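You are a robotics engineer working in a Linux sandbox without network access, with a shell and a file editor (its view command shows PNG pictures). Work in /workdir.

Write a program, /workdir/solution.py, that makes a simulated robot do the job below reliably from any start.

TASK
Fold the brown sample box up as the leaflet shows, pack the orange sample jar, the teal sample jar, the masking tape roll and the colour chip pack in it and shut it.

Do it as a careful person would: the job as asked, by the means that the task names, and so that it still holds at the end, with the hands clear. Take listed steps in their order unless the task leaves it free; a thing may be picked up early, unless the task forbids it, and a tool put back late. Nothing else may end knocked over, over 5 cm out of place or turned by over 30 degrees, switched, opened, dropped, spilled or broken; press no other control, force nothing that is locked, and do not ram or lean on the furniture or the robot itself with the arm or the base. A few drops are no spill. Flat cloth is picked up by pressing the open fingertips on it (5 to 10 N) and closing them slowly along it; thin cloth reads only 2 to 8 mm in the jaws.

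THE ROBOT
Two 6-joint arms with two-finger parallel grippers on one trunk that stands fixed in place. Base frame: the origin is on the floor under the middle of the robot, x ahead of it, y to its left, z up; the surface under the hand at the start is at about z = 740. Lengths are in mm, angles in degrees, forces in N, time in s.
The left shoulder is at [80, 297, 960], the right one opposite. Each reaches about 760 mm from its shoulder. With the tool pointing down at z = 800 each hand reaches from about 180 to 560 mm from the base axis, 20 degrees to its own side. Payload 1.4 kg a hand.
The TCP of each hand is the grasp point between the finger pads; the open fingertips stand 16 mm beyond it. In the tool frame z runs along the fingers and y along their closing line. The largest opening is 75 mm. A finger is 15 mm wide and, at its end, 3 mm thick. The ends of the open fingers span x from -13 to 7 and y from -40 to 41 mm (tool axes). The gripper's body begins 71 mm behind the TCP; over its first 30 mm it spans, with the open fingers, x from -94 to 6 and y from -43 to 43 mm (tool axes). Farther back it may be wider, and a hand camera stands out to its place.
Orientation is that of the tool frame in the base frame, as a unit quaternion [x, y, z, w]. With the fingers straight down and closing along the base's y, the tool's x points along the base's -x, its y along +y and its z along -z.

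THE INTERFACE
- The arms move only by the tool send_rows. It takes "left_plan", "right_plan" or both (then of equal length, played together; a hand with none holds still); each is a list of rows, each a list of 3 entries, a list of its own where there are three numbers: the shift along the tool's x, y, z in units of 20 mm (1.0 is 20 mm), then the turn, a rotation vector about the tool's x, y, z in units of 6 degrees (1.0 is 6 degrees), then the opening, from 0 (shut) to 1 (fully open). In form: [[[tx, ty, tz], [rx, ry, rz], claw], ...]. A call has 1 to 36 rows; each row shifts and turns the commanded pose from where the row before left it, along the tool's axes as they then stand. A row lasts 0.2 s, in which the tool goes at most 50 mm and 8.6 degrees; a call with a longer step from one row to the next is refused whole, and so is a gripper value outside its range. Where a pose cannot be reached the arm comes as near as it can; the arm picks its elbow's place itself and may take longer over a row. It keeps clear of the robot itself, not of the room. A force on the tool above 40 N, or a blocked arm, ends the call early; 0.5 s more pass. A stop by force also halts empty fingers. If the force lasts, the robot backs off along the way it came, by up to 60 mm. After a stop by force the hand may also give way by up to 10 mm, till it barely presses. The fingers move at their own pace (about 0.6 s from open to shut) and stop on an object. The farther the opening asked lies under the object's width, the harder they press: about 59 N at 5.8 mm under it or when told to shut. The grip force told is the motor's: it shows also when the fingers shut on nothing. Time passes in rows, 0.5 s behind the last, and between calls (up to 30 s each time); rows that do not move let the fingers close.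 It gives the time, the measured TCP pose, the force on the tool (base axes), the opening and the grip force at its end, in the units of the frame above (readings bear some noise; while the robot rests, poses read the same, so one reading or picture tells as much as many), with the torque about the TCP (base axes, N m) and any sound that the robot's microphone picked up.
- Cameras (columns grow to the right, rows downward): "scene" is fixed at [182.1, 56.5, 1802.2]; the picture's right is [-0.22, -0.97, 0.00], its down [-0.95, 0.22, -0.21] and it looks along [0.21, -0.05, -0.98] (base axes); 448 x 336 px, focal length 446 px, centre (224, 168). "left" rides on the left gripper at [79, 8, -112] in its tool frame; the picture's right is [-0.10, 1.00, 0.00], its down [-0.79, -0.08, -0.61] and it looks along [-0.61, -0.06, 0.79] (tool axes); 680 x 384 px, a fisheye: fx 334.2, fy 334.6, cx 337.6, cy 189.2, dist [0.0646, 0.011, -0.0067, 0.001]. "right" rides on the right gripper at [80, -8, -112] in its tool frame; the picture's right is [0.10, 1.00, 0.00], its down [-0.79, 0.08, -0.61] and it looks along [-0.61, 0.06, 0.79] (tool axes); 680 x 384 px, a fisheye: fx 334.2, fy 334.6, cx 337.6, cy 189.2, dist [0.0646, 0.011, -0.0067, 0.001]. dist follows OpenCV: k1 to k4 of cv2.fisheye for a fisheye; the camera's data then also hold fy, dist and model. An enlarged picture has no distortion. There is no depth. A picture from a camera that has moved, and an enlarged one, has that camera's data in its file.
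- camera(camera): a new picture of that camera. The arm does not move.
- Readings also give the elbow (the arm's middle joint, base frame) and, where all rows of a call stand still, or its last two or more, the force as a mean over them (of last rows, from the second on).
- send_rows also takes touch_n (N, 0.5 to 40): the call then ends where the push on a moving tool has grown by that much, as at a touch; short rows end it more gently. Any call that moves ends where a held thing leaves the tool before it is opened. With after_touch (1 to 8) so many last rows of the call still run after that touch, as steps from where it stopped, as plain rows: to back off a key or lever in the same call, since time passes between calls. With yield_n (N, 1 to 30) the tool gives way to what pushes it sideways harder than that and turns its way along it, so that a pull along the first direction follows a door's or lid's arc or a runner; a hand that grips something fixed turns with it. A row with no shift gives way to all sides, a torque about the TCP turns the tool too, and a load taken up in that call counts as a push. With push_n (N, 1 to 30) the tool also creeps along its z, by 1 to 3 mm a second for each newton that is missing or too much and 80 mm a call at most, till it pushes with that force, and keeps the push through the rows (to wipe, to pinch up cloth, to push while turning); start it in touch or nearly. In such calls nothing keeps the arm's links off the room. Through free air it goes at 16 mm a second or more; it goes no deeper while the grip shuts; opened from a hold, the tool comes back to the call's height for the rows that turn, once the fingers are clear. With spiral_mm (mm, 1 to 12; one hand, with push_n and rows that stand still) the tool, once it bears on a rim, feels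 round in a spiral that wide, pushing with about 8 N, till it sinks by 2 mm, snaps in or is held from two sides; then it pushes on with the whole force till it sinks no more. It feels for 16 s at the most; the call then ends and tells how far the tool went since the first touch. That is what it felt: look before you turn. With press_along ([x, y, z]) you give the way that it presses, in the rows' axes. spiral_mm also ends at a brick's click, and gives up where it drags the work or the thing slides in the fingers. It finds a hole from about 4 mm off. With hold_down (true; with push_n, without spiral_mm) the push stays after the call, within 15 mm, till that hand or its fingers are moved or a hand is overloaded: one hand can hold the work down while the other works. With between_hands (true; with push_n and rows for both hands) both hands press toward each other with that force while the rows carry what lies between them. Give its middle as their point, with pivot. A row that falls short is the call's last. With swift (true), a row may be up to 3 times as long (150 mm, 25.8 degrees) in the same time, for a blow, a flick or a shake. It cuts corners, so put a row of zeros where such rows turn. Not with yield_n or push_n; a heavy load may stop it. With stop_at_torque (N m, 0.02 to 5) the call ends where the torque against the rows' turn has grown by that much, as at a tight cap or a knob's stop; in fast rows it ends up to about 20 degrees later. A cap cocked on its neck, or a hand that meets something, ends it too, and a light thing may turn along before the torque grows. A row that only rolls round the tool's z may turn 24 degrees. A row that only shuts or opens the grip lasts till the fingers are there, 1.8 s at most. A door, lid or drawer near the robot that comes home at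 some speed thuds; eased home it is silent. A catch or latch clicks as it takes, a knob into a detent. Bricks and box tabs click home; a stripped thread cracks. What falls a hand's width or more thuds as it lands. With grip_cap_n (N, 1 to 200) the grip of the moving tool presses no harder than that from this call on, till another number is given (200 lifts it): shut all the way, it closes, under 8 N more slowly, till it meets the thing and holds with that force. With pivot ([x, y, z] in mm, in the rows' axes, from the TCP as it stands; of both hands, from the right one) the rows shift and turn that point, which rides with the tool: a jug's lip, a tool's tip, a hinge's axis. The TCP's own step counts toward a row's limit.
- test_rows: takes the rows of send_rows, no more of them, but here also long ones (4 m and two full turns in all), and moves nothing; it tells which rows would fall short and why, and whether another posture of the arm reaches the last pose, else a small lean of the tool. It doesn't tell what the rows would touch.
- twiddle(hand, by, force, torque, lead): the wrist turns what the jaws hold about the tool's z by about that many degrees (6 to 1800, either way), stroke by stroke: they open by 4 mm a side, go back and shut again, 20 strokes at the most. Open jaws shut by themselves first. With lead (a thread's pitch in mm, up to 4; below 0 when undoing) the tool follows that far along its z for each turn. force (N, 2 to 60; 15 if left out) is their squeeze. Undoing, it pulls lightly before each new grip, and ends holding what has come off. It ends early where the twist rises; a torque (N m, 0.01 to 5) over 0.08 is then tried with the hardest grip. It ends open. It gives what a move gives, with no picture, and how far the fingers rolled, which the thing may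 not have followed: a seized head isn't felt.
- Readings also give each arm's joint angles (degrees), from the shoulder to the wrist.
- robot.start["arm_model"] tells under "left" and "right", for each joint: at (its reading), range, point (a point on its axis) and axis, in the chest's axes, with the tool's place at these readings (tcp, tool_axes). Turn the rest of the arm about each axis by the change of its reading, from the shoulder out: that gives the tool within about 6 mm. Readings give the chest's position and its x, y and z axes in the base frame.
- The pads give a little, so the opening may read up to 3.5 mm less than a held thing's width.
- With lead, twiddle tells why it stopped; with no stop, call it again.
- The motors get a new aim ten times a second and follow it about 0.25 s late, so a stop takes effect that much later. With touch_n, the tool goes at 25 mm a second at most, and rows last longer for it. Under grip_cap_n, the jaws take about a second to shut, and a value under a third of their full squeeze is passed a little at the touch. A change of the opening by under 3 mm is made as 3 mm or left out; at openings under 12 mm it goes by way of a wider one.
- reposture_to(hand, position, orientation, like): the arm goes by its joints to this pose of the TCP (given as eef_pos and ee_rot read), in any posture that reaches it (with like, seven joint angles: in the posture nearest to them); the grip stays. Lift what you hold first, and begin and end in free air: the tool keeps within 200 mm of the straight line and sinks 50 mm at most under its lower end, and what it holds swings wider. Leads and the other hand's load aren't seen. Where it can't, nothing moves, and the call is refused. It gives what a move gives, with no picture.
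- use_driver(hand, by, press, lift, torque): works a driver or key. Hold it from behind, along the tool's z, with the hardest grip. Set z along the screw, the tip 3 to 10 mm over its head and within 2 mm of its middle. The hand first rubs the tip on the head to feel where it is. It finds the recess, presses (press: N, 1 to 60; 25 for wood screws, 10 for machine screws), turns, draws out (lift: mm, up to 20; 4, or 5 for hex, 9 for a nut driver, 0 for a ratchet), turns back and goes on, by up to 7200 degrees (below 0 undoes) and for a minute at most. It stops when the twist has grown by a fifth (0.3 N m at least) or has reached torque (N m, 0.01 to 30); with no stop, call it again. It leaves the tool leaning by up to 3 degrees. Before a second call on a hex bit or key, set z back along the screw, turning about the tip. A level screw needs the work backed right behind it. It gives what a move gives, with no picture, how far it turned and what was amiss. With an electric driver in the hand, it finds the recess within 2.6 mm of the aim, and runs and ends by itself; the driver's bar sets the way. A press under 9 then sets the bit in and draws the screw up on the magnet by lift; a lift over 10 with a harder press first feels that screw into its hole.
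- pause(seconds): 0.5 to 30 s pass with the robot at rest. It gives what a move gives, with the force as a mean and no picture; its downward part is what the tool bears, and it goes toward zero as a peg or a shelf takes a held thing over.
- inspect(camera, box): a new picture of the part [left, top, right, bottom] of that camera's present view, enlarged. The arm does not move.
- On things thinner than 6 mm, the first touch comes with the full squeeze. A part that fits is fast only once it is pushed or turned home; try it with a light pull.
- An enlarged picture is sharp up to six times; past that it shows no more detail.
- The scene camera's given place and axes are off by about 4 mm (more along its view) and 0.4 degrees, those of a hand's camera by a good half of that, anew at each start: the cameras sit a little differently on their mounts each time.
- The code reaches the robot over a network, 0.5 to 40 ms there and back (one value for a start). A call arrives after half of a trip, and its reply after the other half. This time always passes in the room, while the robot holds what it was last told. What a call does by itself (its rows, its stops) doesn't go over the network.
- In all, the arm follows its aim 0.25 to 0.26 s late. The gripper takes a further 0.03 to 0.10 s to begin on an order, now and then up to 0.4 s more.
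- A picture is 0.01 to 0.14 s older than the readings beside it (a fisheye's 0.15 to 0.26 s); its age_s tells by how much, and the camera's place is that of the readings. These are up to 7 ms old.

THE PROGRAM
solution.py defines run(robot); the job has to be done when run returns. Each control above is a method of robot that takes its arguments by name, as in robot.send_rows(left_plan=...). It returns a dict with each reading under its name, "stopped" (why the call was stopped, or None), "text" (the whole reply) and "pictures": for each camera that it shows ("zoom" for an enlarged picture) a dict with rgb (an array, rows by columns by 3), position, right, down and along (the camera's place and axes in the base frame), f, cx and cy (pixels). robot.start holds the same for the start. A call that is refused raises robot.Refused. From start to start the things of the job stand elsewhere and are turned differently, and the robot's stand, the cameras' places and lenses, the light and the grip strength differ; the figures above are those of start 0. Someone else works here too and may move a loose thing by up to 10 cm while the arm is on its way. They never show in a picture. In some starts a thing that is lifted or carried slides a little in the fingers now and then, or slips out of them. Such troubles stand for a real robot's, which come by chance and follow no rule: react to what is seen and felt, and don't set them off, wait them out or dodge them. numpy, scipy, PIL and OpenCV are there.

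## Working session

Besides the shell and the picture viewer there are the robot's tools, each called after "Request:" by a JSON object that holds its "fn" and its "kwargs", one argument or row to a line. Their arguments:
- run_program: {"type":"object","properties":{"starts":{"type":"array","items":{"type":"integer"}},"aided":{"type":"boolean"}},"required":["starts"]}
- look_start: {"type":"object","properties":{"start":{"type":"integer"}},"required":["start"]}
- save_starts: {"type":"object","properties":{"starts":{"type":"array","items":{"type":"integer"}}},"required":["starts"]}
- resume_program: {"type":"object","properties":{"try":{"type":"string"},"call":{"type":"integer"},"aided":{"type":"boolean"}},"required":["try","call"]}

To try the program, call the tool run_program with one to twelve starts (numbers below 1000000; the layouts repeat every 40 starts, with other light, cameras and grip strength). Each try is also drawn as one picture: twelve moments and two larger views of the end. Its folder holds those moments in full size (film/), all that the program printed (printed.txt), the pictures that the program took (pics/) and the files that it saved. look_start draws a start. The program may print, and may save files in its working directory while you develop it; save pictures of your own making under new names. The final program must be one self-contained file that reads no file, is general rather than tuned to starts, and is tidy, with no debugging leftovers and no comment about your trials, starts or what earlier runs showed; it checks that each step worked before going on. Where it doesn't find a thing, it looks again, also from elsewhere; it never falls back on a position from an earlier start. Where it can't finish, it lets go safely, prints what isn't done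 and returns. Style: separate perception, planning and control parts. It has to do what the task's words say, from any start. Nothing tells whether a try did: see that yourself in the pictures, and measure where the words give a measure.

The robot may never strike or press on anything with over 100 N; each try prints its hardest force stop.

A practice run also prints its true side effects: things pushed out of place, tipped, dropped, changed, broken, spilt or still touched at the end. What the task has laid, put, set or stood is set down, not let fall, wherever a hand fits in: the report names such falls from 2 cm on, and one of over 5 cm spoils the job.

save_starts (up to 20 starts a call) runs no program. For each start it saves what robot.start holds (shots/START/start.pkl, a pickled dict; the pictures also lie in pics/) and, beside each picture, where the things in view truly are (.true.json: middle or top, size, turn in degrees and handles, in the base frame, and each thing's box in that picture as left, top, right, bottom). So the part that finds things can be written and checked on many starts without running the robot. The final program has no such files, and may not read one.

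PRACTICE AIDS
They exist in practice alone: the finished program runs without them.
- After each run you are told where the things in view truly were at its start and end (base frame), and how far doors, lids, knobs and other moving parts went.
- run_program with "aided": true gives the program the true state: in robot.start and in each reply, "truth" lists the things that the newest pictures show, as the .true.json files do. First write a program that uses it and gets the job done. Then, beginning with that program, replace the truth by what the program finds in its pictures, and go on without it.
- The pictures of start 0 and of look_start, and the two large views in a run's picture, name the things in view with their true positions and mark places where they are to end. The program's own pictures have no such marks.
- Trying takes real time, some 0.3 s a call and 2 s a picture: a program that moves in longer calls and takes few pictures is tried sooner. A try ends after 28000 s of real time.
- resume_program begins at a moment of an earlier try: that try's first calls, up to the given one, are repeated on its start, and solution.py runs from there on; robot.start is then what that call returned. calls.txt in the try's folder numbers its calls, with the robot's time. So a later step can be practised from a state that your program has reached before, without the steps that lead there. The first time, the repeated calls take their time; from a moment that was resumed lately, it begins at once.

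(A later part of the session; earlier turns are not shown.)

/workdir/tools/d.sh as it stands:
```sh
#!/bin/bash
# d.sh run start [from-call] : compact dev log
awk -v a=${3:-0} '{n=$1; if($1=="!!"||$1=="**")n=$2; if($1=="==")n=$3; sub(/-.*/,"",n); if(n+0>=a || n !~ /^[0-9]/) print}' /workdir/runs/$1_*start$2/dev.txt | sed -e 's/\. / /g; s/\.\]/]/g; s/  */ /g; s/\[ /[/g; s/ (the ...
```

Request:
{"fn": "run_program", "kwargs": {
  "starts": [66,50,46,2,5,11,13,15,16,18,19,21],
  "aided": true
}}

```text
start 66: the program ran to its end; ended at 1754 s after 859 calls; force stops 2, the hardest at 43 N; side effects: none; picture: runs/092_start66/film.png
truly, at the start (base frame, mm): brown sample box middle [404.0, -240.0, 741.0], turned 172.0 degrees; orange sample jar middle [439.0, 96.0, 759.0], turned -90.0 degrees; brown sample box inside top [403.0, -242.0, 743.0], turned 172.0 degrees; teal sample jar middle [438.0, 20.0, 759.0], turned -90.0 degrees; masking tape roll middle [529.0, 93.0, 753.0], turned 180.0 degrees; colour chip pack middle [528.0, 17.0, 753.0], turned -90.0 degrees; brown sample box right side middle [287.0, -224.0, 741.0], turned to 0.0 degrees (shut 90.0, open 0.0); brown sample box right front ear middle [302.0, -113.0, 741.0], turned to -0.0 degrees (shut 90.0, open 0.0); folded teal t-shirt middle [464.0, 328.0, 792.0], turned -90.0 degrees; brown sample box front wall middle [419.0, -128.0, 741.0], turned to -0.0 degrees (shut 90.0, open 0.0); brown sample box right back ear middle [272.0, -336.0, 741.0], turned to 0.0 degrees (shut 90.0, open 0.0); brown sample box wall top middle [423.0, -99.0, 741.0], turned to -0.0 degrees (shut 90.0, open 0.0); folded teal t-shirt middle [477.0, 327.0, 771.0], turned -89.0 degrees; brown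 sample box inner wall middle [427.0, -69.0, 741.0], turned to -0.0 degrees (shut 90.0, open 0.0); folded teal t-shirt middle [468.0, 330.0, 750.0], turned -91.0 degrees; brown sample box back wall middle [388.0, -353.0, 741.0], turned to -0.0 degrees (shut 90.0, open 0.0)
truly, at the end (base frame, mm): brown sample box middle [435.0, -216.0, 741.0], turned 175.0 degrees; orange sample jar middle [434.0, -262.0, 758.0], turned -157.0 degrees; brown sample box inside top [435.0, -217.0, 743.0], turned 175.0 degrees; masking tape roll middle [471.0, -199.0, 752.0], turned 171.0 degrees; colour chip pack middle [404.0, -192.0, 752.0], turned 26.0 degrees; folded teal t-shirt middle [464.0, 328.0, 792.0], turned -90.0 degrees; brown sample box right back ear middle [366.0, -293.0, 768.0], turned to 89.5 degrees (shut 90.0, open 0.0); folded teal t-shirt middle [477.0, 327.0, 771.0], turned -89.0 degrees; mini roller sleeve middle [317.0, -771.0, 770.0], turned 180.0 degrees; sanding block middle [407.0, -725.0, 758.0], turned -90.0 degrees; folded teal t-shirt middle [468.0, 330.0, 750.0], turned -91.0 degrees; brown sample box back wall middle [427.0, -303.0, 768.0], turned to 87.7 degrees (shut 90.0, open 0.0); brown sample box left back ear middle [490.0, -304.0, 768.0], turned to 89.5 degrees (shut 90.0, open 0.0); stencil brush middle [317.0, -829.0, 781.0], turned 180.0 degrees; brown sample box right lid wing middle [348.0, -212.0, 771.0], turned to 90.2 degrees (shut 90.0, open 0.0); brown sample box right side middle [344.0, -208.0, 768.0], turned to 89.6 degrees (shut 90.0, open 0.0)
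truly, parts that move: brown sample box right side turns from 90 (shut) to 0 (open) degrees: 0 at the start, 0 to 149.9 on the way, 89.6 at the end; brown sample box right front ear turns from 90 (shut) to 0 (open) degrees: -0 at the start, -33.9 to 144.2 on the way, 89.6 at the end; brown sample box front wall turns from 90 (shut) to 0 (open) degrees: -0 at the start, -0.1 to 90.5 on the way, 89.5 at the end; brown sample box right back ear turns from 90 (shut) to 0 (open) degrees: 0 at the start, -34.3 to 140.9 on the way, 89.5 at the end; brown sample box wall top turns from 90 (shut) to 0 (open) degrees: -0 at the start, -0.4 to 91.9 on the way, 88.1 at the end; brown sample box inner wall turns from 90 (shut) to 0 (open) degrees: -0 at the start, -0 to 110.3 on the way, 91.1 at the end; brown sample box back wall turns from 90 (shut) to 0 (open) degrees: -0 at the start, -0.8 to 90.5 on the way, 87.7 at the end; brown sample box right lid wing turns from 90 (shut) to 0 (open) degrees: 0 at the start, 0 to 153.9 on the way, 90.2 at the end

start 50: the program did not end by itself; ended at 1642 s after 803 calls; force stops 2, the hardest at 40 N; side effects: none; picture: runs/092_start50/film.png
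truly, at the start (base frame, mm): brown sample box middle [484.0, -261.0, 741.0], turned -161.0 degrees; orange sample jar middle [491.0, 92.0, 759.0], turned -96.0 degrees; brown sample box inside top [484.0, -263.0, 743.0], turned -161.0 degrees; teal sample jar middle [483.0, 17.0, 759.0], turned -96.0 degrees; masking tape roll middle [581.0, 81.0, 753.0], turned 174.0 degrees; colour chip pack middle [573.0, 5.0, 753.0], turned -96.0 degrees; brown sample box right front ear middle [335.0, -195.0, 741.0], turned to -0.0 degrees (shut 90.0, open 0.0); brown sample box right side middle [372.0, -301.0, 741.0], turned to -0.0 degrees (shut 90.0, open 0.0); brown sample box front wall middle [446.0, -155.0, 741.0], turned to -0.0 degrees (shut 90.0, open 0.0); brown sample box wall top middle [436.0, -126.0, 741.0], turned to 0.0 degrees (shut 90.0, open 0.0); brown sample box inner wall middle [427.0, -99.0, 741.0], turned to 0.0 degrees (shut 90.0, open 0.0); brown sample box right back ear middle [410.0, -407.0, 741.0], turned to 0.0 degrees (shut 90.0, open 0.0); folded teal t-shirt middle [514.0, 328.0, 792.0], turned -90.0 degrees; folded teal t-shirt middle [527.0, 327.0, 771.0], turned -89.0 degrees; folded teal t-shirt middle [518.0, 330.0, 750.0], turned -91.0 degrees; brown sample box back wall middle [521.0, -368.0, 741.0], turned to -0.0 degrees (shut 90.0, open 0.0)
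truly, at the end (base frame, mm): brown sample box middle [429.0, -183.0, 741.0], turned 174.0 degrees; orange sample jar middle [440.0, -230.0, 758.0], turned -120.0 degrees; brown sample box inside top [428.0, -185.0, 743.0], turned 174.0 degrees; teal sample jar middle [373.0, -220.0, 758.0], turned 153.0 degrees; masking tape roll middle [592.0, 88.0, 753.0], turned 172.0 degrees; colour chip pack middle [581.0, 12.0, 753.0], turned -98.0 degrees; brown sample box right back ear middle [358.0, -260.0, 768.0], turned to 87.1 degrees (shut 90.0, open 0.0); brown sample box right side middle [338.0, -173.0, 768.0], turned to 90.0 degrees (shut 90.0, open 0.0); brown sample box back wall middle [417.0, -289.0, 759.0], turned to 40.1 degrees (shut 90.0, open 0.0); brown sample box left back ear middle [482.0, -274.0, 768.0], turned to 85.6 degrees (shut 90.0, open 0.0); brown sample box right lid wing middle [322.0, -352.0, 846.0], turned to 87.6 degrees (shut 90.0, open 0.0); brown sample box wall top middle [437.0, -100.0, 795.0], turned to 87.6 degrees (shut 90.0, open 0.0); brown sample box right front ear middle [376.0, -93.0, 768.0], turned to 89.6 degrees (shut 90.0, open 0.0); brown sample box inner wall middle [437.0, -104.0, 769.0], turned to 91.6 degrees (shut 90.0, open 0.0); brown sample box front wall middle [438.0, -96.0, 768.0], turned to 89.5 degrees (shut 90.0, open 0.0); brown sample box lid middle [408.0, -371.0, 828.0], turned to -0.1 degrees (shut 90.0, open 0.0)
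truly, parts that move: brown sample box right front ear turns from 90 (shut) to 0 (open) degrees: -0 at the start, -31.8 to 145.5 on the way, 89.6 at the end; brown sample box right side turns from 90 (shut) to 0 (open) degrees: -0 at the start, -0 to 149.3 on the way, 90 at the end; brown sample box front wall turns from 90 (shut) to 0 (open) degrees: -0 at the start, -0.1 to 90.6 on the way, 89.5 at the end; brown sample box wall top turns from 90 (shut) to 0 (open) degrees: 0 at the start, -0.2 to 90.9 on the way, 87.6 at the end; brown sample box inner wall turns from 90 (shut) to 0 (open) degrees: 0 at the start, 0 to 113.9 on the way, 91.6 at the end; brown sample box right back ear turns from 90 (shut) to 0 (open) degrees: 0 at the start, -32.2 to 146.6 on the way, 87.1 at the end; brown sample box back wall turns from 90 (shut) to 0 (open) degrees: -0 at the start, -0.6 to 40.4 on the way, 40.1 at the end; brown sample box left side turns from 90 (shut) to 0 (open) degrees: 0 at the start, 0 to 147.1 on the way, 89.3 at the end

start 46: the program ran to its end; ended at 1807 s after 869 calls; force stops 1, the hardest at 40 N; side effects: none; picture: runs/092_start46/film.png
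truly, at the start (base frame, mm): brown sample box middle [419.0, -106.0, 741.0], turned -174.0 degrees; orange sample jar middle [320.0, 238.0, 759.0], turned -76.0 degrees; brown sample box inside top [420.0, -108.0, 743.0], turned -174.0 degrees; teal sample jar middle [339.0, 164.0, 759.0], turned -76.0 degrees; masking tape roll middle [408.0, 258.0, 753.0], turned -166.0 degrees; colour chip pack middle [427.0, 185.0, 753.0], turned -76.0 degrees; brown sample box right front ear middle [290.0, -7.0, 741.0], turned to -0.0 degrees (shut 90.0, open 0.0); brown sample box right side middle [302.0, -119.0, 741.0], turned to -0.0 degrees (shut 90.0, open 0.0); picking tray middle [376.0, 213.0, 747.0], turned -76.0 degrees; brown sample box front wall middle [407.0, 7.0, 741.0], turned to -0.0 degrees (shut 90.0, open 0.0); brown sample box inner wall middle [401.0, 66.0, 741.0], turned to 0.0 degrees (shut 90.0, open 0.0); brown sample box wall top middle [404.0, 36.0, 741.0], turned to 0.0 degrees (shut 90.0, open 0.0); brown sample box right back ear middle [314.0, -231.0, 741.0], turned to 0.0 degrees (shut 90.0, open 0.0); brown sample box back wall middle [432.0, -219.0, 741.0], turned to -0.0 degrees (shut 90.0, open 0.0); brown sample box left front ear middle [524.0, 19.0, 741.0], turned to -0.0 degrees (shut 90.0, open 0.0); folded teal t-shirt middle [414.0, 478.0, 792.0], turned -90.0 degrees
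truly, at the end (base frame, mm): brown sample box middle [412.0, -73.0, 741.0], turned -174.0 degrees; teal sample jar middle [373.0, -124.0, 758.0], turned -28.0 degrees; masking tape roll middle [451.0, -43.0, 752.0], turned -18.0 degrees; colour chip pack middle [374.0, -53.0, 752.0], turned -143.0 degrees; folded teal t-shirt middle [414.0, 478.0, 792.0], turned -90.0 degrees; mini roller sleeve middle [267.0, -621.0, 770.0], turned -180.0 degrees; folded teal t-shirt middle [427.0, 477.0, 771.0], turned -89.0 degrees; stencil brush middle [267.0, -679.0, 781.0], turned -180.0 degrees; sanding block middle [357.0, -575.0, 758.0], turned -90.0 degrees; folded teal t-shirt middle [418.0, 480.0, 750.0], turned -91.0 degrees; pink tape roll middle [267.0, -746.0, 749.0], turned -180.0 degrees; picking tray middle [376.0, 213.0, 747.0], turned -76.0 degrees; green tape roll middle [267.0, -829.0, 749.0], turned -180.0 degrees; wooden caddy middle [478.0, -775.0, 775.0], turned -90.0 degrees
truly, parts that move: brown sample box right front ear turns from 90 (shut) to 0 (open) degrees: -0 at the start, -23.3 to 145.4 on the way, 89.6 at the end; brown sample box right side turns from 90 (shut) to 0 (open) degrees: -0 at the start, -0 to 144.6 on the way, 89.7 at the end; brown sample box front wall turns from 90 (shut) to 0 (open) degrees: -0 at the start, -0.3 to 90.8 on the way, 89.5 at the end; brown sample box inner wall turns from 90 (shut) to 0 (open) degrees: 0 at the start, 0 to 123.1 on the way, 91.7 at the end; brown sample box wall top turns from 90 (shut) to 0 (open) degrees: 0 at the start, -1.3 to 90.6 on the way, 87.5 at the end; brown sample box right back ear turns from 90 (shut) to 0 (open) degrees: 0 at the start, -23.2 to 146 on the way, 89.6 at the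 end; brown sample box back wall turns from 90 (shut) to 0 (open) degrees: -0 at the start, -1.6 to 90.5 on the way, 87.7 at the end; brown sample box left front ear turns from 90 (shut) to 0 (open) degrees: -0 at the start, -27.8 to 144.3 on the way, 89.6 at the end

start 2: the program ran to its end; ended at 1943 s after 938 calls; force stops 0; side effects: none; picture: runs/092_start2/film.png
truly, at the start (base frame, mm): brown sample box middle [454.0, -108.0, 741.0], turned 174.0 degrees; orange sample jar middle [427.0, 251.0, 759.0], turned -94.0 degrees; brown sample box inside top [453.0, -110.0, 743.0], turned 174.0 degrees; teal sample jar middle [422.0, 175.0, 759.0], turned -94.0 degrees; masking tape roll middle [517.0, 242.0, 753.0], turned 176.0 degrees; colour chip pack middle [512.0, 167.0, 753.0], turned -94.0 degrees; brown sample box right side middle [336.0, -95.0, 741.0], turned to 0.0 degrees (shut 90.0, open 0.0); brown sample box right front ear middle [348.0, 16.0, 741.0], turned to -0.0 degrees (shut 90.0, open 0.0); brown sample box right back ear middle [324.0, -207.0, 741.0], turned to 0.0 degrees (shut 90.0, open 0.0); picking tray middle [473.0, 209.0, 747.0], turned -94.0 degrees; brown sample box front wall middle [466.0, 5.0, 741.0], turned to -0.0 degrees (shut 90.0, open 0.0); brown sample box wall top middle [469.0, 34.0, 741.0], turned to -0.0 degrees (shut 90.0, open 0.0); brown sample box inner wall middle [472.0, 64.0, 741.0], turned to -0.0 degrees (shut 90.0, open 0.0); brown sample box back wall middle [442.0, -221.0, 741.0], turned to -0.0 degrees (shut 90.0, open 0.0); brown sample box right lid wing middle [323.0, -320.0, 741.0], turned to 0.0 degrees (shut 90.0, open 0.0); folded teal t-shirt middle [514.0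, 478.0, 792.0], turned -90.0 degrees
truly, at the end (base frame, mm): brown sample box middle [419.0, -67.0, 741.0], turned -173.0 degrees; orange sample jar middle [437.0, -111.0, 758.0], turned 153.0 degrees; teal sample jar middle [379.0, -116.0, 758.0], turned -49.0 degrees; masking tape roll middle [453.0, -39.0, 752.0], turned 143.0 degrees; colour chip pack middle [381.0, -51.0, 752.0], turned -143.0 degrees; mini roller sleeve middle [367.0, -621.0, 770.0], turned 180.0 degrees; stencil brush middle [367.0, -679.0, 781.0], turned 180.0 degrees; folded teal t-shirt middle [514.0, 478.0, 792.0], turned -90.0 degrees; sanding block middle [457.0, -575.0, 758.0], turned -90.0 degrees; folded teal t-shirt middle [527.0, 477.0, 771.0], turned -89.0 degrees; folded teal t-shirt middle [518.0, 480.0, 750.0], turned -91.0 degrees; pink tape roll middle [367.0, -746.0, 749.0], turned 180.0 degrees; picking tray middle [473.0, 209.0, 747.0], turned -94.0 degrees; green tape roll middle [367.0, -829.0, 749.0], turned 180.0 degrees
truly, parts that move: brown sample box right side turns from 90 (shut) to 0 (open) degrees: 0 at the start, 0 to 140.3 on the way, 89.7 at the end; brown sample box right front ear turns from 90 (shut) to 0 (open) degrees: -0 at the start, -11.8 to 144.2 on the way, 89.6 at the end; brown sample box right back ear turns from 90 (shut) to 0 (open) degrees: 0 at the start, -11.8 to 146.3 on the way, 89.5 at the end; brown sample box front wall turns from 90 (shut) to 0 (open) degrees: -0 at the start, -0.1 to 91.1 on the way, 89.5 at the end; brown sample box wall top turns from 90 (shut) to 0 (open) degrees: -0 at the start, -0.4 to 91.5 on the way, 88 at the end; brown sample box inner wall turns from 90 (shut) to 0 (open) degrees: -0 at the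 start, -0 to 123.6 on the way, 91.2 at the end; brown sample box back wall turns from 90 (shut) to 0 (open) degrees: -0 at the start, -1.1 to 90.5 on the way, 87.7 at the end; brown sample box right lid wing turns from 90 (shut) to 0 (open) degrees: 0 at the start, 0 to 150.1 on the way, 88.9 at the end

start 5: the program ran to its end; ended at 1886 s after 902 calls; force stops 3, the hardest at 40 N; side effects: none; picture: runs/092_start5/film.png
truly, at the start (base frame, mm): brown sample box middle [521.0, -169.0, 741.0], turned 167.0 degrees; orange sample jar middle [526.0, 232.0, 759.0], turned -85.0 degrees; brown sample box inside top [521.0, -171.0, 743.0], turned 167.0 degrees; teal sample jar middle [533.0, 156.0, 759.0], turned -85.0 degrees; masking tape roll middle [616.0, 238.0, 753.0], turned -175.0 degrees; colour chip pack middle [623.0, 162.0, 753.0], turned -85.0 degrees; brown sample box right side middle [406.0, -142.0, 741.0], turned to 0.0 degrees (shut 90.0, open 0.0); brown sample box right front ear middle [432.0, -32.0, 741.0], turned to -0.0 degrees (shut 90.0, open 0.0); brown sample box right back ear middle [380.0, -251.0, 741.0], turned to 0.0 degrees (shut 90.0, open 0.0); folded teal t-shirt middle [564.0, 428.0, 792.0], turned -90.0 degrees; brown sample box right lid wing middle [365.0, -363.0, 741.0], turned to 0.0 degrees (shut 90.0, open 0.0); brown sample box front wall middle [547.0, -59.0, 741.0], turned to -0.0 degrees (shut 90.0, open 0.0); brown sample box back wall middle [495.0, -279.0, 741.0], turned to -0.0 degrees (shut 90.0, open 0.0); folded teal t-shirt middle [577.0, 427.0, 771.0], turned -89.0 degrees; brown sample box wall top middle [554.0, -30.0, 741.0], turned to -0.0 degrees (shut 90.0, open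 0.0); folded teal t-shirt middle [568.0, 430.0, 750.0], turned -91.0 degrees
truly, at the end (base frame, mm): brown sample box middle [440.0, -45.0, 741.0], turned -173.0 degrees; teal sample jar middle [396.0, -96.0, 758.0], turned 63.0 degrees; masking tape roll middle [478.0, -10.0, 752.0], turned -170.0 degrees; colour chip pack middle [406.0, -23.0, 752.0], turned -63.0 degrees; mini roller sleeve middle [417.0, -671.0, 770.0], turned -180.0 degrees; stencil brush middle [417.0, -729.0, 781.0], turned -180.0 degrees; folded teal t-shirt middle [564.0, 428.0, 792.0], turned -90.0 degrees; sanding block middle [507.0, -625.0, 758.0], turned -90.0 degrees; folded teal t-shirt middle [577.0, 427.0, 771.0], turned -89.0 degrees; folded teal t-shirt middle [568.0, 430.0, 750.0], turned -91.0 degrees; pink tape roll middle [417.0, -796.0, 749.0], turned -180.0 degrees
truly, parts that move: brown sample box right side turns from 90 (shut) to 0 (open) degrees: 0 at the start, 0 to 145.1 on the way, 91 at the end; brown sample box right front ear turns from 90 (shut) to 0 (open) degrees: -0 at the start, -24.6 to 141.9 on the way, 89.6 at the end; brown sample box right back ear turns from 90 (shut) to 0 (open) degrees: 0 at the start, -24.6 to 147.2 on the way, 89.5 at the end; brown sample box right lid wing turns from 90 (shut) to 0 (open) degrees: 0 at the start, 0 to 151.1 on the way, 88.9 at the end; brown sample box front wall turns from 90 (shut) to 0 (open) degrees: -0 at the start, -0.2 to 90.7 on the way, 89.5 at the end; brown sample box back wall turns from 90 (shut) to 0 (open) degrees: -0 at the start, -0.8 to 90.5 on the way, 87.7 at the end; brown sample box wall top turns from 90 (shut) to 0 (open) degrees: -0 at the start, -1.5 to 89.5 on the way, 85.8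 at the end; brown sample box lid turns from 90 (shut) to 0 (open) degrees: 0 at the start, -0.6 to 94.6 on the way, 94.6 at the end

start 11: the program ran to its end; ended at 2237 s after 1066 calls; force stops 0; side effects: none; picture: runs/092_start11/film.png
truly, at the start (base frame, mm): brown sample box middle [372.0, -251.0, 741.0], turned -177.0 degrees; orange sample jar middle [351.0, 112.0, 759.0], turned -86.0 degrees; brown sample box inside top [372.0, -252.0, 743.0], turned -177.0 degrees; teal sample jar middle [357.0, 36.0, 759.0], turned -86.0 degrees; masking tape roll middle [441.0, 117.0, 753.0], turned -176.0 degrees; colour chip pack middle [447.0, 41.0, 753.0], turned -86.0 degrees; brown sample box right front ear middle [248.0, -145.0, 741.0], turned to -0.0 degrees (shut 90.0, open 0.0); brown sample box front wall middle [365.0, -138.0, 741.0], turned to -0.0 degrees (shut 90.0, open 0.0); brown sample box wall top middle [364.0, -108.0, 741.0], turned to -0.0 degrees (shut 90.0, open 0.0); brown sample box inner wall middle [362.0, -78.0, 741.0], turned to -0.0 degrees (shut 90.0, open 0.0); brown sample box right side middle [254.0, -257.0, 741.0], turned to 0.0 degrees (shut 90.0, open 0.0); picking tray middle [402.0, 78.0, 747.0], turned -86.0 degrees; brown sample box left front ear middle [483.0, -132.0, 741.0], turned to -0.0 degrees (shut 90.0, open 0.0); brown sample box left side middle [490.0, -244.0, 741.0], turned to 0.0 degrees (shut 90.0, open 0.0); folded teal t-shirt middle [414.0, 328.0, 792.0], turned -90.0 degrees; brown sample box right back ear middle [260.0, -370.0, 741.0], turned to 0.0 degrees (shut 90.0, open 0.0)
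truly, at the end (base frame, mm): brown sample box middle [425.0, -206.0, 741.0], turned 167.0 degrees; orange sample jar middle [427.0, -245.0, 758.0], turned 102.0 degrees; brown sample box inside top [425.0, -207.0, 743.0], turned 167.0 degrees; teal sample jar middle [372.0, -241.0, 758.0], turned -116.0 degrees; masking tape roll middle [454.0, -200.0, 752.0], turned 156.0 degrees; colour chip pack middle [394.0, -174.0, 752.0], turned -142.0 degrees; folded teal t-shirt middle [414.0, 328.0, 792.0], turned -90.0 degrees; folded teal t-shirt middle [427.0, 327.0, 771.0], turned -89.0 degrees; folded teal t-shirt middle [418.0, 330.0, 750.0], turned -91.0 degrees; mini roller sleeve middle [267.0, -771.0, 770.0], turned 180.0 degrees; sanding block middle [357.0, -725.0, 758.0], turned -90.0 degrees; brown sample box right back ear middle [346.0, -273.0, 768.0], turned to 89.5 degrees (shut 90.0, open 0.0); brown sample box back wall middle [405.0, -291.0, 768.0], turned to 87.8 degrees (shut 90.0, open 0.0); stencil brush middle [267.0, -829.0, 781.0], turned 180.0 degrees; brown sample box right lid wing middle [340.0, -190.0, 770.0], turned to 90.4 degrees (shut 90.0, open 0.0); brown sample box lid middle [424.0, -212.0, 791.0], turned to 94.6 degrees (shut 90.0, open 0.0)
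truly, parts that move: brown sample box right front ear turns from 90 (shut) to 0 (open) degrees: -0 at the start, -29.7 to 140.2 on the way, 89.6 at the end; brown sample box front wall turns from 90 (shut) to 0 (open) degrees: -0 at the start, -0.2 to 90.7 on the way, 89.5 at the end; brown sample box wall top turns from 90 (shut) to 0 (open) degrees: -0 at the start, -0.5 to 92.3 on the way, 88.8 at the end; brown sample box inner wall turns from 90 (shut) to 0 (open) degrees: -0 at the start, -0 to 124.6 on the way, 90.4 at the end; brown sample box right side turns from 90 (shut) to 0 (open) degrees: 0 at the start, 0 to 147.3 on the way, 89.7 at the end; brown sample box left front ear turns from 90 (shut) to 0 (open) degrees: -0 at the start, -22.6 to 145.9 on the way, 89.6 at the end; brown sample box left side turns from 90 (shut) to 0 (open) degrees: 0 at the start, 0 to 145.9 on the way, 89.7 at the end; brown sample box right back ear turns from 90 (shut) to 0 (open) degrees: 0 at the start, -29.7 to 142 on the way, 89.5 at the end

start 13: the program ran to its end; ended at 1749 s after 844 calls; force stops 1, the hardest at 40 N; side effects: none; picture: runs/092_start13/film.png
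truly, at the start (base frame, mm): brown sample box middle [294.0, -129.0, 741.0], turned -173.0 degrees; orange sample jar middle [310.0, 212.0, 759.0], turned -86.0 degrees; brown sample box inside top [294.0, -131.0, 743.0], turned -173.0 degrees; teal sample jar middle [315.0, 136.0, 759.0], turned -86.0 degrees; masking tape roll middle [400.0, 217.0, 753.0], turned -176.0 degrees; colour chip pack middle [405.0, 141.0, 753.0], turned -86.0 degrees; brown sample box front wall middle [280.0, -17.0, 741.0], turned to -0.0 degrees (shut 90.0, open 0.0); picking tray middle [360.0, 178.0, 747.0], turned -86.0 degrees; brown sample box right side middle [177.0, -144.0, 741.0], turned to 0.0 degrees (shut 90.0, open 0.0); brown sample box wall top middle [276.0, 13.0, 741.0], turned to -0.0 degrees (shut 90.0, open 0.0); brown sample box right front ear middle [163.0, -33.0, 741.0], turned to -0.0 degrees (shut 90.0, open 0.0); brown sample box inner wall middle [272.0, 42.0, 741.0], turned to -0.0 degrees (shut 90.0, open 0.0); brown sample box left side middle [411.0, -114.0, 741.0], turned to 0.0 degrees (shut 90.0, open 0.0); brown sample box back wall middle [308.0, -242.0, 741.0], turned to -0.0 degrees (shut 90.0, open 0.0); brown sample box left front ear middle [397.0, -3.0, 741.0], turned to -0.0 degrees (shut 90.0, open 0.0); brown sample box right back ear middle [191.0, -256.0, 741.0], turned to 0.0 degrees (shut 90.0, open 0.0)
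truly, at the end (base frame, mm): brown sample box middle [388.0, -113.0, 741.0], turned 177.0 degrees; orange sample jar middle [400.0, -160.0, 758.0], turned 126.0 degrees; teal sample jar middle [338.0, -155.0, 758.0], turned -49.0 degrees; masking tape roll middle [429.0, -91.0, 752.0], turned 40.0 degrees; colour chip pack middle [353.0, -89.0, 752.0], turned -152.0 degrees; folded teal t-shirt middle [364.0, 428.0, 792.0], turned -90.0 degrees; folded teal t-shirt middle [377.0, 427.0, 771.0], turned -89.0 degrees; folded teal t-shirt middle [368.0, 430.0, 750.0], turned -91.0 degrees; sanding block middle [307.0, -625.0, 758.0], turned -90.0 degrees; mini roller sleeve middle [217.0, -671.0, 770.0], turned 180.0 degrees; stencil brush middle [217.0, -729.0, 781.0], turned 180.0 degrees; pink tape roll middle [217.0, -796.0, 749.0], turned 180.0 degrees; picking tray middle [368.0, 173.0, 747.0], turned -86.0 degrees; brown sample box right back ear middle [322.0, -193.0, 768.0], turned to 89.5 degrees (shut 90.0, open 0.0); brown sample box back wall middle [384.0, -200.0, 768.0], turned to 87.8 degrees (shut 90.0, open 0.0); wooden caddy middle [428.0, -825.0, 775.0], turned -90.0 degrees
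truly, parts that move: brown sample box front wall turns from 90 (shut) to 0 (open) degrees: -0 at the start, -0.1 to 90.6 on the way, 89.5 at the end; brown sample box right side turns from 90 (shut) to 0 (open) degrees: 0 at the start, 0 to 147.8 on the way, 90 at the end; brown sample box wall top turns from 90 (shut) to 0 (open) degrees: -0 at the start, -0.4 to 91.5 on the way, 90 at the end; brown sample box right front ear turns from 90 (shut) to 0 (open) degrees: -0 at the start, -31.7 to 142.9 on the way, 89.6 at the end; brown sample box inner wall turns from 90 (shut) to 0 (open) degrees: -0 at the start, -0 to 110.1 on the way, 89.2 at the end; brown sample box left side turns from 90 (shut) to 0 (open) degrees: 0 at the start, 0 to 148.8 on the way, 89.7 at the end; brown sample box back wall turns from 90 (shut) to 0 (open) degrees: -0 at the start, -1.2 to 90.5 on the way, 87.8 at the end; brown sample box left front ear turns from 90 (shut) to 0 (open) degrees: -0 at the start, -30.4 to 145 on the way, 89.6 at the end

start 15: the program ran to its end; ended at 2111 s after 1004 calls; force stops 2, the hardest at 42 N; side effects: none; picture: runs/092_start15/film.png
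truly, at the start (base frame, mm): brown sample box middle [446.0, -169.0, 741.0], turned 173.0 degrees; orange sample jar middle [469.0, 157.0, 759.0], turned -99.0 degrees; brown sample box inside top [446.0, -171.0, 743.0], turned 173.0 degrees; teal sample jar middle [457.0, 82.0, 759.0], turned -99.0 degrees; masking tape roll middle [557.0, 141.0, 753.0], turned 171.0 degrees; colour chip pack middle [545.0, 66.0, 753.0], turned -99.0 degrees; brown sample box right side middle [329.0, -156.0, 741.0], turned to -0.0 degrees (shut 90.0, open 0.0); brown sample box right front ear middle [341.0, -44.0, 742.0], turned to -0.0 degrees (shut 90.0, open 0.0); brown sample box right back ear middle [316.0, -268.0, 741.0], turned to 0.0 degrees (shut 90.0, open 0.0); brown sample box front wall middle [459.0, -57.0, 741.0], turned to -0.0 degrees (shut 90.0, open 0.0); folded teal t-shirt middle [514.0, 378.0, 792.0], turned -90.0 degrees; brown sample box wall top middle [462.0, -27.0, 741.0], turned to 0.0 degrees (shut 90.0, open 0.0); brown sample box inner wall middle [465.0, 2.0, 741.0], turned to 0.0 degrees (shut 90.0, open 0.0); folded teal t-shirt middle [527.0, 377.0, 771.0], turned -89.0 degrees; folded teal t-shirt middle [518.0, 380.0, 750.0], turned -91.0 degrees; brown sample box back wall middle [433.0, -282.0, 742.0], turned to 0.0 degrees (shut 90.0, open 0.0)
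truly, at the end (base frame, mm): brown sample box middle [409.0, -157.0, 741.0], turned 172.0 degrees; orange sample jar middle [414.0, -207.0, 758.0], turned -167.0 degrees; brown sample box inside top [409.0, -159.0, 743.0], turned 172.0 degrees; teal sample jar middle [358.0, -195.0, 758.0], turned 172.0 degrees; masking tape roll middle [456.0, -135.0, 752.0], turned -178.0 degrees; colour chip pack middle [377.0, -128.0, 752.0], turned -78.0 degrees; mini roller sleeve middle [367.0, -721.0, 770.0], turned -180.0 degrees; folded teal t-shirt middle [514.0, 378.0, 792.0], turned -90.0 degrees; folded teal t-shirt middle [527.0, 377.0, 771.0], turned -89.0 degrees; sanding block middle [457.0, -675.0, 758.0], turned -90.0 degrees; folded teal t-shirt middle [518.0, 380.0, 750.0], turned -91.0 degrees; stencil brush middle [367.0, -779.0, 781.0], turned -180.0 degrees; brown sample box right back ear middle [337.0, -232.0, 768.0], turned to 89.4 degrees (shut 90.0, open 0.0); brown sample box back wall middle [398.0, -245.0, 768.0], turned to 86.0 degrees (shut 90.0, open 0.0); brown sample box left back ear middle [460.0, -248.0, 768.0], turned to 89.4 degrees (shut 90.0, open 0.0); brown sample box lid middle [408.0, -169.0, 819.0], turned to 76.4 degrees (shut 90.0, open 0.0)
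truly, parts that move: brown sample box right side turns from 90 (shut) to 0 (open) degrees: -0 at the start, -0 to 145.5 on the way, 90.3 at the end; brown sample box right front ear turns from 90 (shut) to 0 (open) degrees: -0 at the start, -25.7 to 146.6 on the way, 89.6 at the end; brown sample box right back ear turns from 90 (shut) to 0 (open) degrees: 0 at the start, -25.7 to 143.1 on the way, 89.4 at the end; brown sample box front wall turns from 90 (shut) to 0 (open) degrees: -0 at the start, -0.1 to 91.1 on the way, 89.5 at the end; brown sample box wall top turns from 90 (shut) to 0 (open) degrees: 0 at the start, -0.4 to 97.1 on the way, 92.5 at the end; brown sample box inner wall turns from 90 (shut) to 0 (open) degrees: 0 at the start, 0 to 105.8 on the way, 86.7 at the end; brown sample box back wall turns from 90 (shut) to 0 (open) degrees: 0 at the start, -1.3 to 90.5 on the way, 86 at the end; brown sample box right lid wing turns from 90 (shut) to 0 (open) degrees: 0 at the start, 0 to 152.1 on the way, 90.2 at the end

start 16: the program ran to its end; ended at 2070 s after 991 calls; force stops 1, the hardest at 40 N; side effects: none; picture: runs/092_start16/film.png
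truly, at the start (base frame, mm): brown sample box middle [423.0, -177.0, 741.0], turned -167.0 degrees; orange sample jar middle [389.0, 228.0, 759.0], turned -100.0 degrees; brown sample box inside top [423.0, -178.0, 743.0], turned -167.0 degrees; teal sample jar middle [376.0, 153.0, 759.0], turned -100.0 degrees; masking tape roll middle [477.0, 210.0, 753.0], turned 170.0 degrees; colour chip pack middle [464.0, 136.0, 753.0], turned -100.0 degrees; brown sample box right front ear middle [282.0, -94.0, 741.0], turned to -0.0 degrees (shut 90.0, open 0.0); brown sample box right side middle [308.0, -203.0, 741.0], turned to 0.0 degrees (shut 90.0, open 0.0); brown sample box front wall middle [397.0, -66.0, 741.0], turned to -0.0 degrees (shut 90.0, open 0.0); brown sample box wall top middle [390.0, -37.0, 741.0], turned to 0.0 degrees (shut 90.0, open 0.0); picking tray middle [430.0, 182.0, 747.0], turned -100.0 degrees; brown sample box inner wall middle [384.0, -8.0, 741.0], turned to 0.0 degrees (shut 90.0, open 0.0); folded teal t-shirt middle [414.0, 428.0, 792.0], turned -90.0 degrees; brown sample box right back ear middle [334.0, -313.0, 741.0], turned to 0.0 degrees (shut 90.0, open 0.0); folded teal t-shirt middle [427.0, 427.0, 771.0], turned -89.0 degrees; brown sample box left front ear middle [512.0, -40.0, 741.0], turned to -0.0 degrees (shut 90.0, open 0.0)
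truly, at the end (base frame, mm): brown sample box middle [403.0, -93.0, 741.0], turned -175.0 degrees; teal sample jar middle [364.0, -142.0, 758.0], turned -55.0 degrees; masking tape roll middle [447.0, -63.0, 752.0], turned 32.0 degrees; colour chip pack middle [371.0, -68.0, 752.0], turned -144.0 degrees; folded teal t-shirt middle [414.0, 428.0, 792.0], turned -90.0 degrees; folded teal t-shirt middle [427.0, 427.0, 771.0], turned -89.0 degrees; folded teal t-shirt middle [418.0, 430.0, 750.0], turned -91.0 degrees; mini roller sleeve middle [267.0, -671.0, 770.0], turned -180.0 degrees; sanding block middle [357.0, -625.0, 758.0], turned -90.0 degrees; stencil brush middle [267.0, -729.0, 781.0], turned -180.0 degrees; pink tape roll middle [267.0, -796.0, 749.0], turned -180.0 degrees; picking tray middle [429.0, 182.0, 747.0], turned -100.0 degrees; brown sample box right back ear middle [348.0, -182.0, 768.0], turned to 89.5 degrees (shut 90.0, open 0.0); brown sample box back wall middle [410.0, -181.0, 768.0], turned to 87.7 degrees (shut 90.0, open 0.0); wooden caddy middle [478.0, -825.0, 775.0], turned -90.0 degrees
truly, parts that move: brown sample box right front ear turns from 90 (shut) to 0 (open) degrees: -0 at the start, -39.5 to 146.6 on the way, 89.6 at the end; brown sample box right side turns from 90 (shut) to 0 (open) degrees: 0 at the start, 0 to 149.8 on the way, 89.7 at the end; brown sample box front wall turns from 90 (shut) to 0 (open) degrees: -0 at the start, -0.2 to 90.5 on the way, 89.5 at the end; brown sample box wall top turns from 90 (shut) to 0 (open) degrees: 0 at the start, -0.3 to 90.2 on the way, 87 at the end; brown sample box inner wall turns from 90 (shut) to 0 (open) degrees: 0 at the start, 0 to 113.9 on the way, 92.2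 at the end; brown sample box right back ear turns from 90 (shut) to 0 (open) degrees: 0 at the start, -39.5 to 146.1 on the way, 89.5 at the end; brown sample box left front ear turns from 90 (shut) to 0 (open) degrees: -0 at the start, -29.5 to 145.4 on the way, 89.6 at the end; brown sample box back wall turns from 90 (shut) to 0 (open) degrees: 0 at the start, -1.2 to 90.5 on the way, 87.7 at the end

start 18: the program ran to its end; ended at 1938 s after 902 calls; force stops 1, the hardest at 82 N; side effects: order tray was pushed out of place; picture: runs/092_start18/film.png
truly, at the start (base frame, mm): brown sample box middle [348.0, -145.0, 741.0], turned -151.0 degrees; orange sample jar middle [351.0, 206.0, 759.0], turned -87.0 degrees; brown sample box inside top [349.0, -147.0, 743.0], turned -151.0 degrees; teal sample jar middle [354.0, 130.0, 759.0], turned -87.0 degrees; masking tape roll middle [441.0, 208.0, 753.0], turned -177.0 degrees; colour chip pack middle [444.0, 132.0, 753.0], turned -87.0 degrees; brown sample box front wall middle [294.0, -46.0, 741.0], turned to -0.0 degrees (shut 90.0, open 0.0); brown sample box wall top middle [279.0, -20.0, 741.0], turned to 0.0 degrees (shut 90.0, open 0.0); brown sample box inner wall middle [265.0, 6.0, 741.0], turned to 0.0 degrees (shut 90.0, open 0.0); brown sample box right front ear middle [190.0, -103.0, 741.0], turned to -0.0 degrees (shut 90.0, open 0.0); brown sample box right side middle [244.0, -202.0, 741.0], turned to 0.0 degrees (shut 90.0, open 0.0); brown sample box left front ear middle [397.0, 10.0, 741.0], turned to -0.0 degrees (shut 90.0, open 0.0); picking tray middle [400.0, 170.0, 747.0], turned -87.0 degrees; brown sample box left side middle [452.0, -88.0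, 741.0], turned to 0.0 degrees (shut 90.0, open 0.0); brown sample box back wall middle [402.0, -245.0, 741.0], turned to -0.0 degrees (shut 90.0, open 0.0); brown sample box right back ear middle [298.0, -301.0, 741.0], turned to 0.0 degrees (shut 90.0, open 0.0)
truly, at the end (base frame, mm): brown sample box middle [287.0, 72.0, 741.0], turned -173.0 degrees; orange sample jar middle [310.0, 29.0, 758.0], turned -80.0 degrees; brown sample box inside top [288.0, 70.0, 743.0], turned -173.0 degrees; teal sample jar middle [247.0, 19.0, 758.0], turned 163.0 degrees; masking tape roll middle [321.0, 104.0, 752.0], turned 50.0 degrees; colour chip pack middle [247.0, 91.0, 752.0], turned -142.0 degrees; mini roller sleeve middle [267.0, -671.0, 770.0], turned 180.0 degrees; sanding block middle [357.0, -625.0, 758.0], turned -90.0 degrees; stencil brush middle [267.0, -729.0, 781.0], turned 180.0 degrees; picking tray middle [383.0, 255.0, 747.0], turned -95.0 degrees; brown sample box wall top middle [277.0, 155.0, 795.0], turned to 88.2 degrees (shut 90.0, open 0.0); brown sample box front wall middle [276.0, 158.0, 768.0], turned to 89.5 degrees (shut 90.0, open 0.0); pink tape roll middle [267.0, -796.0, 749.0], turned 180.0 degrees; brown sample box inner wall middle [277.0, 151.0, 769.0], turned to 91.0 degrees (shut 90.0, open 0.0); brown sample box right front ear middle [215.0, 147.0, 768.0], turned to 89.6 degrees (shut 90.0, open 0.0); green tape roll middle [267.0, -879.0, 749.0], turned 180.0 degrees
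truly, parts that move: brown sample box front wall turns from 90 (shut) to 0 (open) degrees: -0 at the start, -0.3 to 90.6 on the way, 89.5 at the end; brown sample box wall top turns from 90 (shut) to 0 (open) degrees: 0 at the start, -0.4 to 91.9 on the way, 88.2 at the end; brown sample box inner wall turns from 90 (shut) to 0 (open) degrees: 0 at the start, 0 to 112.4 on the way, 91 at the end; brown sample box right front ear turns from 90 (shut) to 0 (open) degrees: -0 at the start, -46.2 to 145.5 on the way, 89.6 at the end; brown sample box right side turns from 90 (shut) to 0 (open) degrees: 0 at the start, 0 to 151.3 on the way, 90.9 at the end; brown sample box left front ear turns from 90 (shut) to 0 (open) degrees: -0 at the start, -29.2 to 145.3 on the way, 89.6 at the end; brown sample box left side turns from 90 (shut) to 0 (open) degrees: 0 at the start, 0 to 148.5 on the way, 89.6 at the end; brown sample box back wall turns from 90 (shut) to 0 (open) degrees: -0 at the start, -0.9 to 90.5 on the way, 47.1 at the end
FAILED in shut the box could not be made out

start 19: the program ran to its end; ended at 1743 s after 831 calls; force stops 0; side effects: none; picture: runs/092_start19/film.png
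truly, at the start (base frame, mm): brown sample box middle [432.0, -148.0, 741.0], turned 179.0 degrees; orange sample jar middle [400.0, 226.0, 759.0], turned -99.0 degrees; brown sample box inside top [432.0, -150.0, 743.0], turned 179.0 degrees; teal sample jar middle [389.0, 151.0, 759.0], turned -99.0 degrees; masking tape roll middle [489.0, 210.0, 753.0], turned 171.0 degrees; colour chip pack middle [478.0, 135.0, 753.0], turned -99.0 degrees; brown sample box right front ear middle [315.0, -34.0, 741.0], turned to -0.0 degrees (shut 90.0, open 0.0); brown sample box right side middle [313.0, -146.0, 741.0], turned to 0.0 degrees (shut 90.0, open 0.0); folded teal t-shirt middle [414.0, 428.0, 792.0], turned -90.0 degrees; folded teal t-shirt middle [427.0, 427.0, 771.0], turned -89.0 degrees; folded teal t-shirt middle [418.0, 430.0, 750.0], turned -91.0 degrees; brown sample box front wall middle [433.0, -35.0, 741.0], turned to -0.0 degrees (shut 90.0, open 0.0); brown sample box right back ear middle [312.0, -259.0, 741.0], turned to 0.0 degrees (shut 90.0, open 0.0); brown sample box wall top middle [434.0, -5.0, 741.0], turned to 0.0 degrees (shut 90.0, open 0.0); brown sample box inner wall middle [434.0, 24.0, 741.0], turned to 0.0 degrees (shut 90.0, open 0.0); brown sample box back wall middle [430.0, -261.0, 742.0], turned to 0.0 degrees (shut 90.0, open 0.0)
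truly, at the end (base frame, mm): brown sample box middle [388.0, -90.0, 741.0], turned -177.0 degrees; orange sample jar middle [399.0, -136.0, 758.0], turned 163.0 degrees; brown sample box inside top [388.0, -92.0, 743.0], turned -177.0 degrees; teal sample jar middle [343.0, -135.0, 758.0], turned 104.0 degrees; masking tape roll middle [425.0, -61.0, 752.0], turned 33.0 degrees; colour chip pack middle [349.0, -69.0, 752.0], turned -147.0 degrees; folded teal t-shirt middle [414.0, 428.0, 792.0], turned -90.0 degrees; folded teal t-shirt middle [427.0, 427.0, 771.0], turned -89.0 degrees; mini roller sleeve middle [267.0, -671.0, 770.0], turned 180.0 degrees; folded teal t-shirt middle [418.0, 430.0, 750.0], turned -91.0 degrees; sanding block middle [357.0, -625.0, 758.0], turned -90.0 degrees; stencil brush middle [267.0, -729.0, 781.0], turned 180.0 degrees; pink tape roll middle [267.0, -796.0, 749.0], turned 180.0 degrees; picking tray middle [442.0, 181.0, 747.0], turned -99.0 degrees; brown sample box right back ear middle [330.0, -176.0, 768.0], turned to 89.5 degrees (shut 90.0, open 0.0); green tape roll middle [267.0, -879.0, 749.0], turned 180.0 degrees
truly, parts that move: brown sample box right front ear turns from 90 (shut) to 0 (open) degrees: -0 at the start, -31.9 to 146.6 on the way, 89.6 at the end; brown sample box right side turns from 90 (shut) to 0 (open) degrees: 0 at the start, 0 to 149.3 on the way, 89.7 at the end; brown sample box front wall turns from 90 (shut) to 0 (open) degrees: -0 at the start, -0.2 to 91 on the way, 89.5 at the end; brown sample box right back ear turns from 90 (shut) to 0 (open) degrees: 0 at the start, -32.3 to 145.2 on the way, 89.5 at the end; brown sample box wall top turns from 90 (shut) to 0 (open) degrees: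 0 at the start, -0.4 to 90.9 on the way, 87.4 at the end; brown sample box inner wall turns from 90 (shut) to 0 (open) degrees: 0 at the start, 0 to 124.5 on the way, 91.8 at the end; brown sample box back wall turns from 90 (shut) to 0 (open) degrees: 0 at the start, -1.1 to 90.5 on the way, 87.7 at the end; brown sample box right lid wing turns from 90 (shut) to 0 (open) degrees: -0 at the start, -0 to 147.6 on the way, 88.1 at the end

start 21: the program ran to its end; ended at 3106 s after 1477 calls; force stops 0; side effects: none; picture: runs/092_start21/film.png
truly, at the start (base frame, mm): brown sample box middle [396.0, -242.0, 741.0], turned 157.0 degrees; orange sample jar middle [322.0, 130.0, 759.0], turned -85.0 degrees; brown sample box inside top [395.0, -243.0, 743.0], turned 157.0 degrees; teal sample jar middle [329.0, 55.0, 759.0], turned -85.0 degrees; masking tape roll middle [412.0, 136.0, 753.0], turned -175.0 degrees; colour chip pack middle [418.0, 61.0, 753.0], turned -85.0 degrees; folded teal t-shirt middle [414.0, 328.0, 792.0], turned -90.0 degrees; brown sample box right front ear middle [330.0, -92.0, 741.0], turned to -0.0 degrees (shut 90.0, open 0.0); brown sample box right side middle [287.0, -196.0, 741.0], turned to 0.0 degrees (shut 90.0, open 0.0); folded teal t-shirt middle [427.0, 327.0, 771.0], turned -89.0 degrees; brown sample box front wall middle [439.0, -137.0, 741.0], turned to -0.0 degrees (shut 90.0, open 0.0); folded teal t-shirt middle [418.0, 330.0, 750.0], turned -91.0 degrees; brown sample box wall top middle [451.0, -109.0, 741.0], turned to -0.0 degrees (shut 90.0, open 0.0); brown sample box inner wall middle [462.0, -82.0, 741.0], turned to -0.0 degrees (shut 90.0, open 0.0); brown sample box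 right back ear middle [243.0, -300.0, 741.0], turned to 0.0 degrees (shut 90.0, open 0.0); brown sample box back wall middle [352.0, -346.0, 741.0], turned to -0.0 degrees (shut 90.0, open 0.0)
truly, at the end (base frame, mm): brown sample box middle [448.0, -219.0, 741.0], turned 172.0 degrees; orange sample jar middle [322.0, 130.0, 759.0], turned -85.0 degrees; brown sample box inside top [448.0, -221.0, 743.0], turned 172.0 degrees; teal sample jar middle [329.0, 55.0, 759.0], turned -85.0 degrees; masking tape roll middle [412.0, 136.0, 753.0], turned -175.0 degrees; colour chip pack middle [418.0, 61.0, 753.0], turned -85.0 degrees; brown sample box lid flap middle [411.0, -471.0, 880.0], turned to 49.6 degrees (shut 90.0, open 0.0); brown sample box right lid wing middle [333.0, -390.0, 818.0], turned to 83.4 degrees (shut 90.0, open 0.0); folded teal t-shirt middle [414.0, 328.0, 792.0], turned -90.0 degrees; folded teal t-shirt middle [427.0, 327.0, 771.0], turned -89.0 degrees; brown sample box lid middle [419.0, -415.0, 801.0], turned to 41.5 degrees (shut 90.0, open 0.0); folded teal t-shirt middle [418.0, 330.0, 750.0], turned -91.0 degrees; mini roller sleeve middle [267.0, -771.0, 770.0], turned 180.0 degrees; sanding block middle [357.0, -725.0, 758.0], turned -90.0 degrees; brown sample box left lid wing middle [509.0, -416.0, 818.0], turned to 86.3 degrees (shut 90.0, open 0.0); brown sample box right back ear middle [373.0, -296.0, 768.0], turned to 82.2 degrees (shut 90.0, open 0.0)
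truly, parts that move: brown sample box right front ear turns from 90 (shut) to 0 (open) degrees: -0 at the start, -20.6 to 146.5 on the way, 89.6 at the end; brown sample box right side turns from 90 (shut) to 0 (open) degrees: 0 at the start, 0 to 143.6 on the way, 89.3 at the end; brown sample box front wall turns from 90 (shut) to 0 (open) degrees: -0 at the start, -0.2 to 91.6 on the way, 89.5 at the end; brown sample box wall top turns from 90 (shut) to 0 (open) degrees: -0 at the start, -0.4 to 94.7 on the way, 89.3 at the end; brown sample box inner wall turns from 90 (shut) to 0 (open) degrees: -0 at the start, -0 to 109.4 on the way, 90 at the end; brown sample box right back ear turns from 90 (shut) to 0 (open) degrees: 0 at the start, -20.6 to 138.5 on the way, 82.2 at the end; brown sample box back wall turns from 90 (shut) to 0 (open) degrees: -0 at the start, -1 to 12.7 on the way, 2.9 at the end; brown sample box right lid wing turns from 90 (shut) to 0 (open) degrees: 0 at the start, 0 to 146 on the way, 83.4 at the end
FAILED in raise_lid the back wall would not stay up
```

```bash
cd /workdir; cp -r fin fin_092; ls runs | tail -14; echo; tail -c 600 runs/092_start50/printed.txt; W=135 tools/d.sh 092 50 | grep -v heldleft | tail -12; tail -3 runs/092_start50/calls.txt; echo; W=135 tools/d.sh 092 18 | grep -v heldleft | awk '/next shut/{f=1} f' | head -40
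```

```text
089_start80
089_start97
092_start11
092_start13
092_start15
092_start16
092_start18
092_start19
092_start2
092_start21
092_start46
092_start5
092_start50
092_start66

758 thing maskin 0.65 [571 81] [-10.3 0.3] 0 uv [116 283]
758 thing colour 0.96 [563 8] [-9.8 2.8] 0 uv [117 209]
762 thing orange 0.97 [497 94] [6.4 1.5] 0 uv [42 286]
768 did right rating 8 tilt 26 w 38.6
778 did right rating 8 tilt 26 w 50.7
769-778 place right 26 room 50 cost 4 al 0.95/135 [-2.3 2 0.6 0.4] 
780 thing orange 0.99 [430 -228] [-4.9 -2.1] 0 uv [14 -43]
784 thing teal s 0.77 [488 28] [-2.6 0.5] 0 uv [44 218]
790 did right rating 9 tilt 10 w 38.6
801 did right rating 5 tilt 10 w 50.3
791-801 place right -10 room 28 cost 7 al 0.87/173 [0.8 -1.6 0.3 -0.6] 
803 thing teal s 0.79 [366 -225] [-7 -5.5] 0 uv [-50 -46]
801 1640.2 s send_rows
802 1641.6 s pause
803 1641.7 s camera

== CK 798 t 1688 next shut real 2077
798-808 carry [360 -120 -5] room 18 cost 0 al 0.92/137 [-1.8 3.5 1.7 0.1] 
811 see 0.92 [360 -119 -5] err [-4 5 0] near 90/91 far 92/89
812-821 backstop room 19 cost 0 al 0.85/174 [4.4 -9.2 -4.1 0.2] 
821-830 lower_lid room 13 cost 0 al 0.87/107 [-3.9 0.7 -1.4 0.2] 
836 see 0.89 [378 -118 1] err [3 -5 -1] lid 64/64 flap 58/58
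 flap [97.4 102.1] true [99.2 99.4] L [-1.5 114.7 65 ] back 90
839 see 0.92 [378 -118 1] err [3 -5 -1] lid 64/63 flap 69/66
 flap [91.9 96 ] true [95 95.8] L [-3.3 93.8 63.2] back 90
842 see 0.88 [378 -116 2] err [3 -5 -0] lid 60/59 flap 87/87
 flap [77.8 98.2] true [80.1 97 ] L [-3.7 78.6 64.2] back 90
845 see 0.91 [378 -116 1] err [3 -5 -1] lid 60/59 flap 92/92
 flap [74.1 97 ] true [76.3 95.7] L [-7.6 74.7 64.6] back 90
856 see 0.91 [355 -66 -7] err [1 11 0] back 50/60 lid 70/61 flap 89/18?
859 see+ 0.91 [353 -73 -7] err [-1 4 0] back 52/52 lid 57/57 flap 84/6?
 !! 860 row 20 (right): force at 82 N
867 see 0.19 WEAK [339 -71 1] err [41 -112 13] 
870 see 0.17 WEAK [367 65 -21] err [91 -2 -22] 
876 see 0.02 WEAK [456 -407 -22] err [180 -474 -23] 
879 see 0.00 WEAK [358 -108 8] err [82 -175 7] 
882 see 0.02 WEAK [630 -224 9] err [354 -291 8] 
882 RAISED the box could not be made out
886 see 0.02 WEAK [349 -80 18] err [73 -147 17] front 90/90? inner 180/179? back 52/42? lid 57/47? flap 86/30? far 92/90? fw 90/89? ffe
889 see 0.06 WEAK [577 -102 -16] err [301 -169 -17] front 90/90? inner 180/179? back 52/42? lid 56/47? flap 86/30? far 92/90? fw 90/89?
895 see 0.03 WEAK [195 -1 23] err [-81 -68 22] front 90/90? inner 180/179? back 50/42? lid 52/47? flap 86/30? far 92/90? fw 90/89? ffe 
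898 see 0.21 WEAK [504 -59 15] err [217 -131 8] front 96/90? inner 180/179? back 55/40? lid 48/74? flap 86/63? far 89/90? fw 90/89? ffe
901 see 0.00 WEAK [222 -35 -31] err [-65 -107 -38] front 90/90? inner 180/179? back 52/47? lid 57/56? flap 86/32? far 92/90? fw 90/89? 
901 RAISED the box could not be made out
FAILED in shut the box could not be made out
cpu 156 real 2391
```

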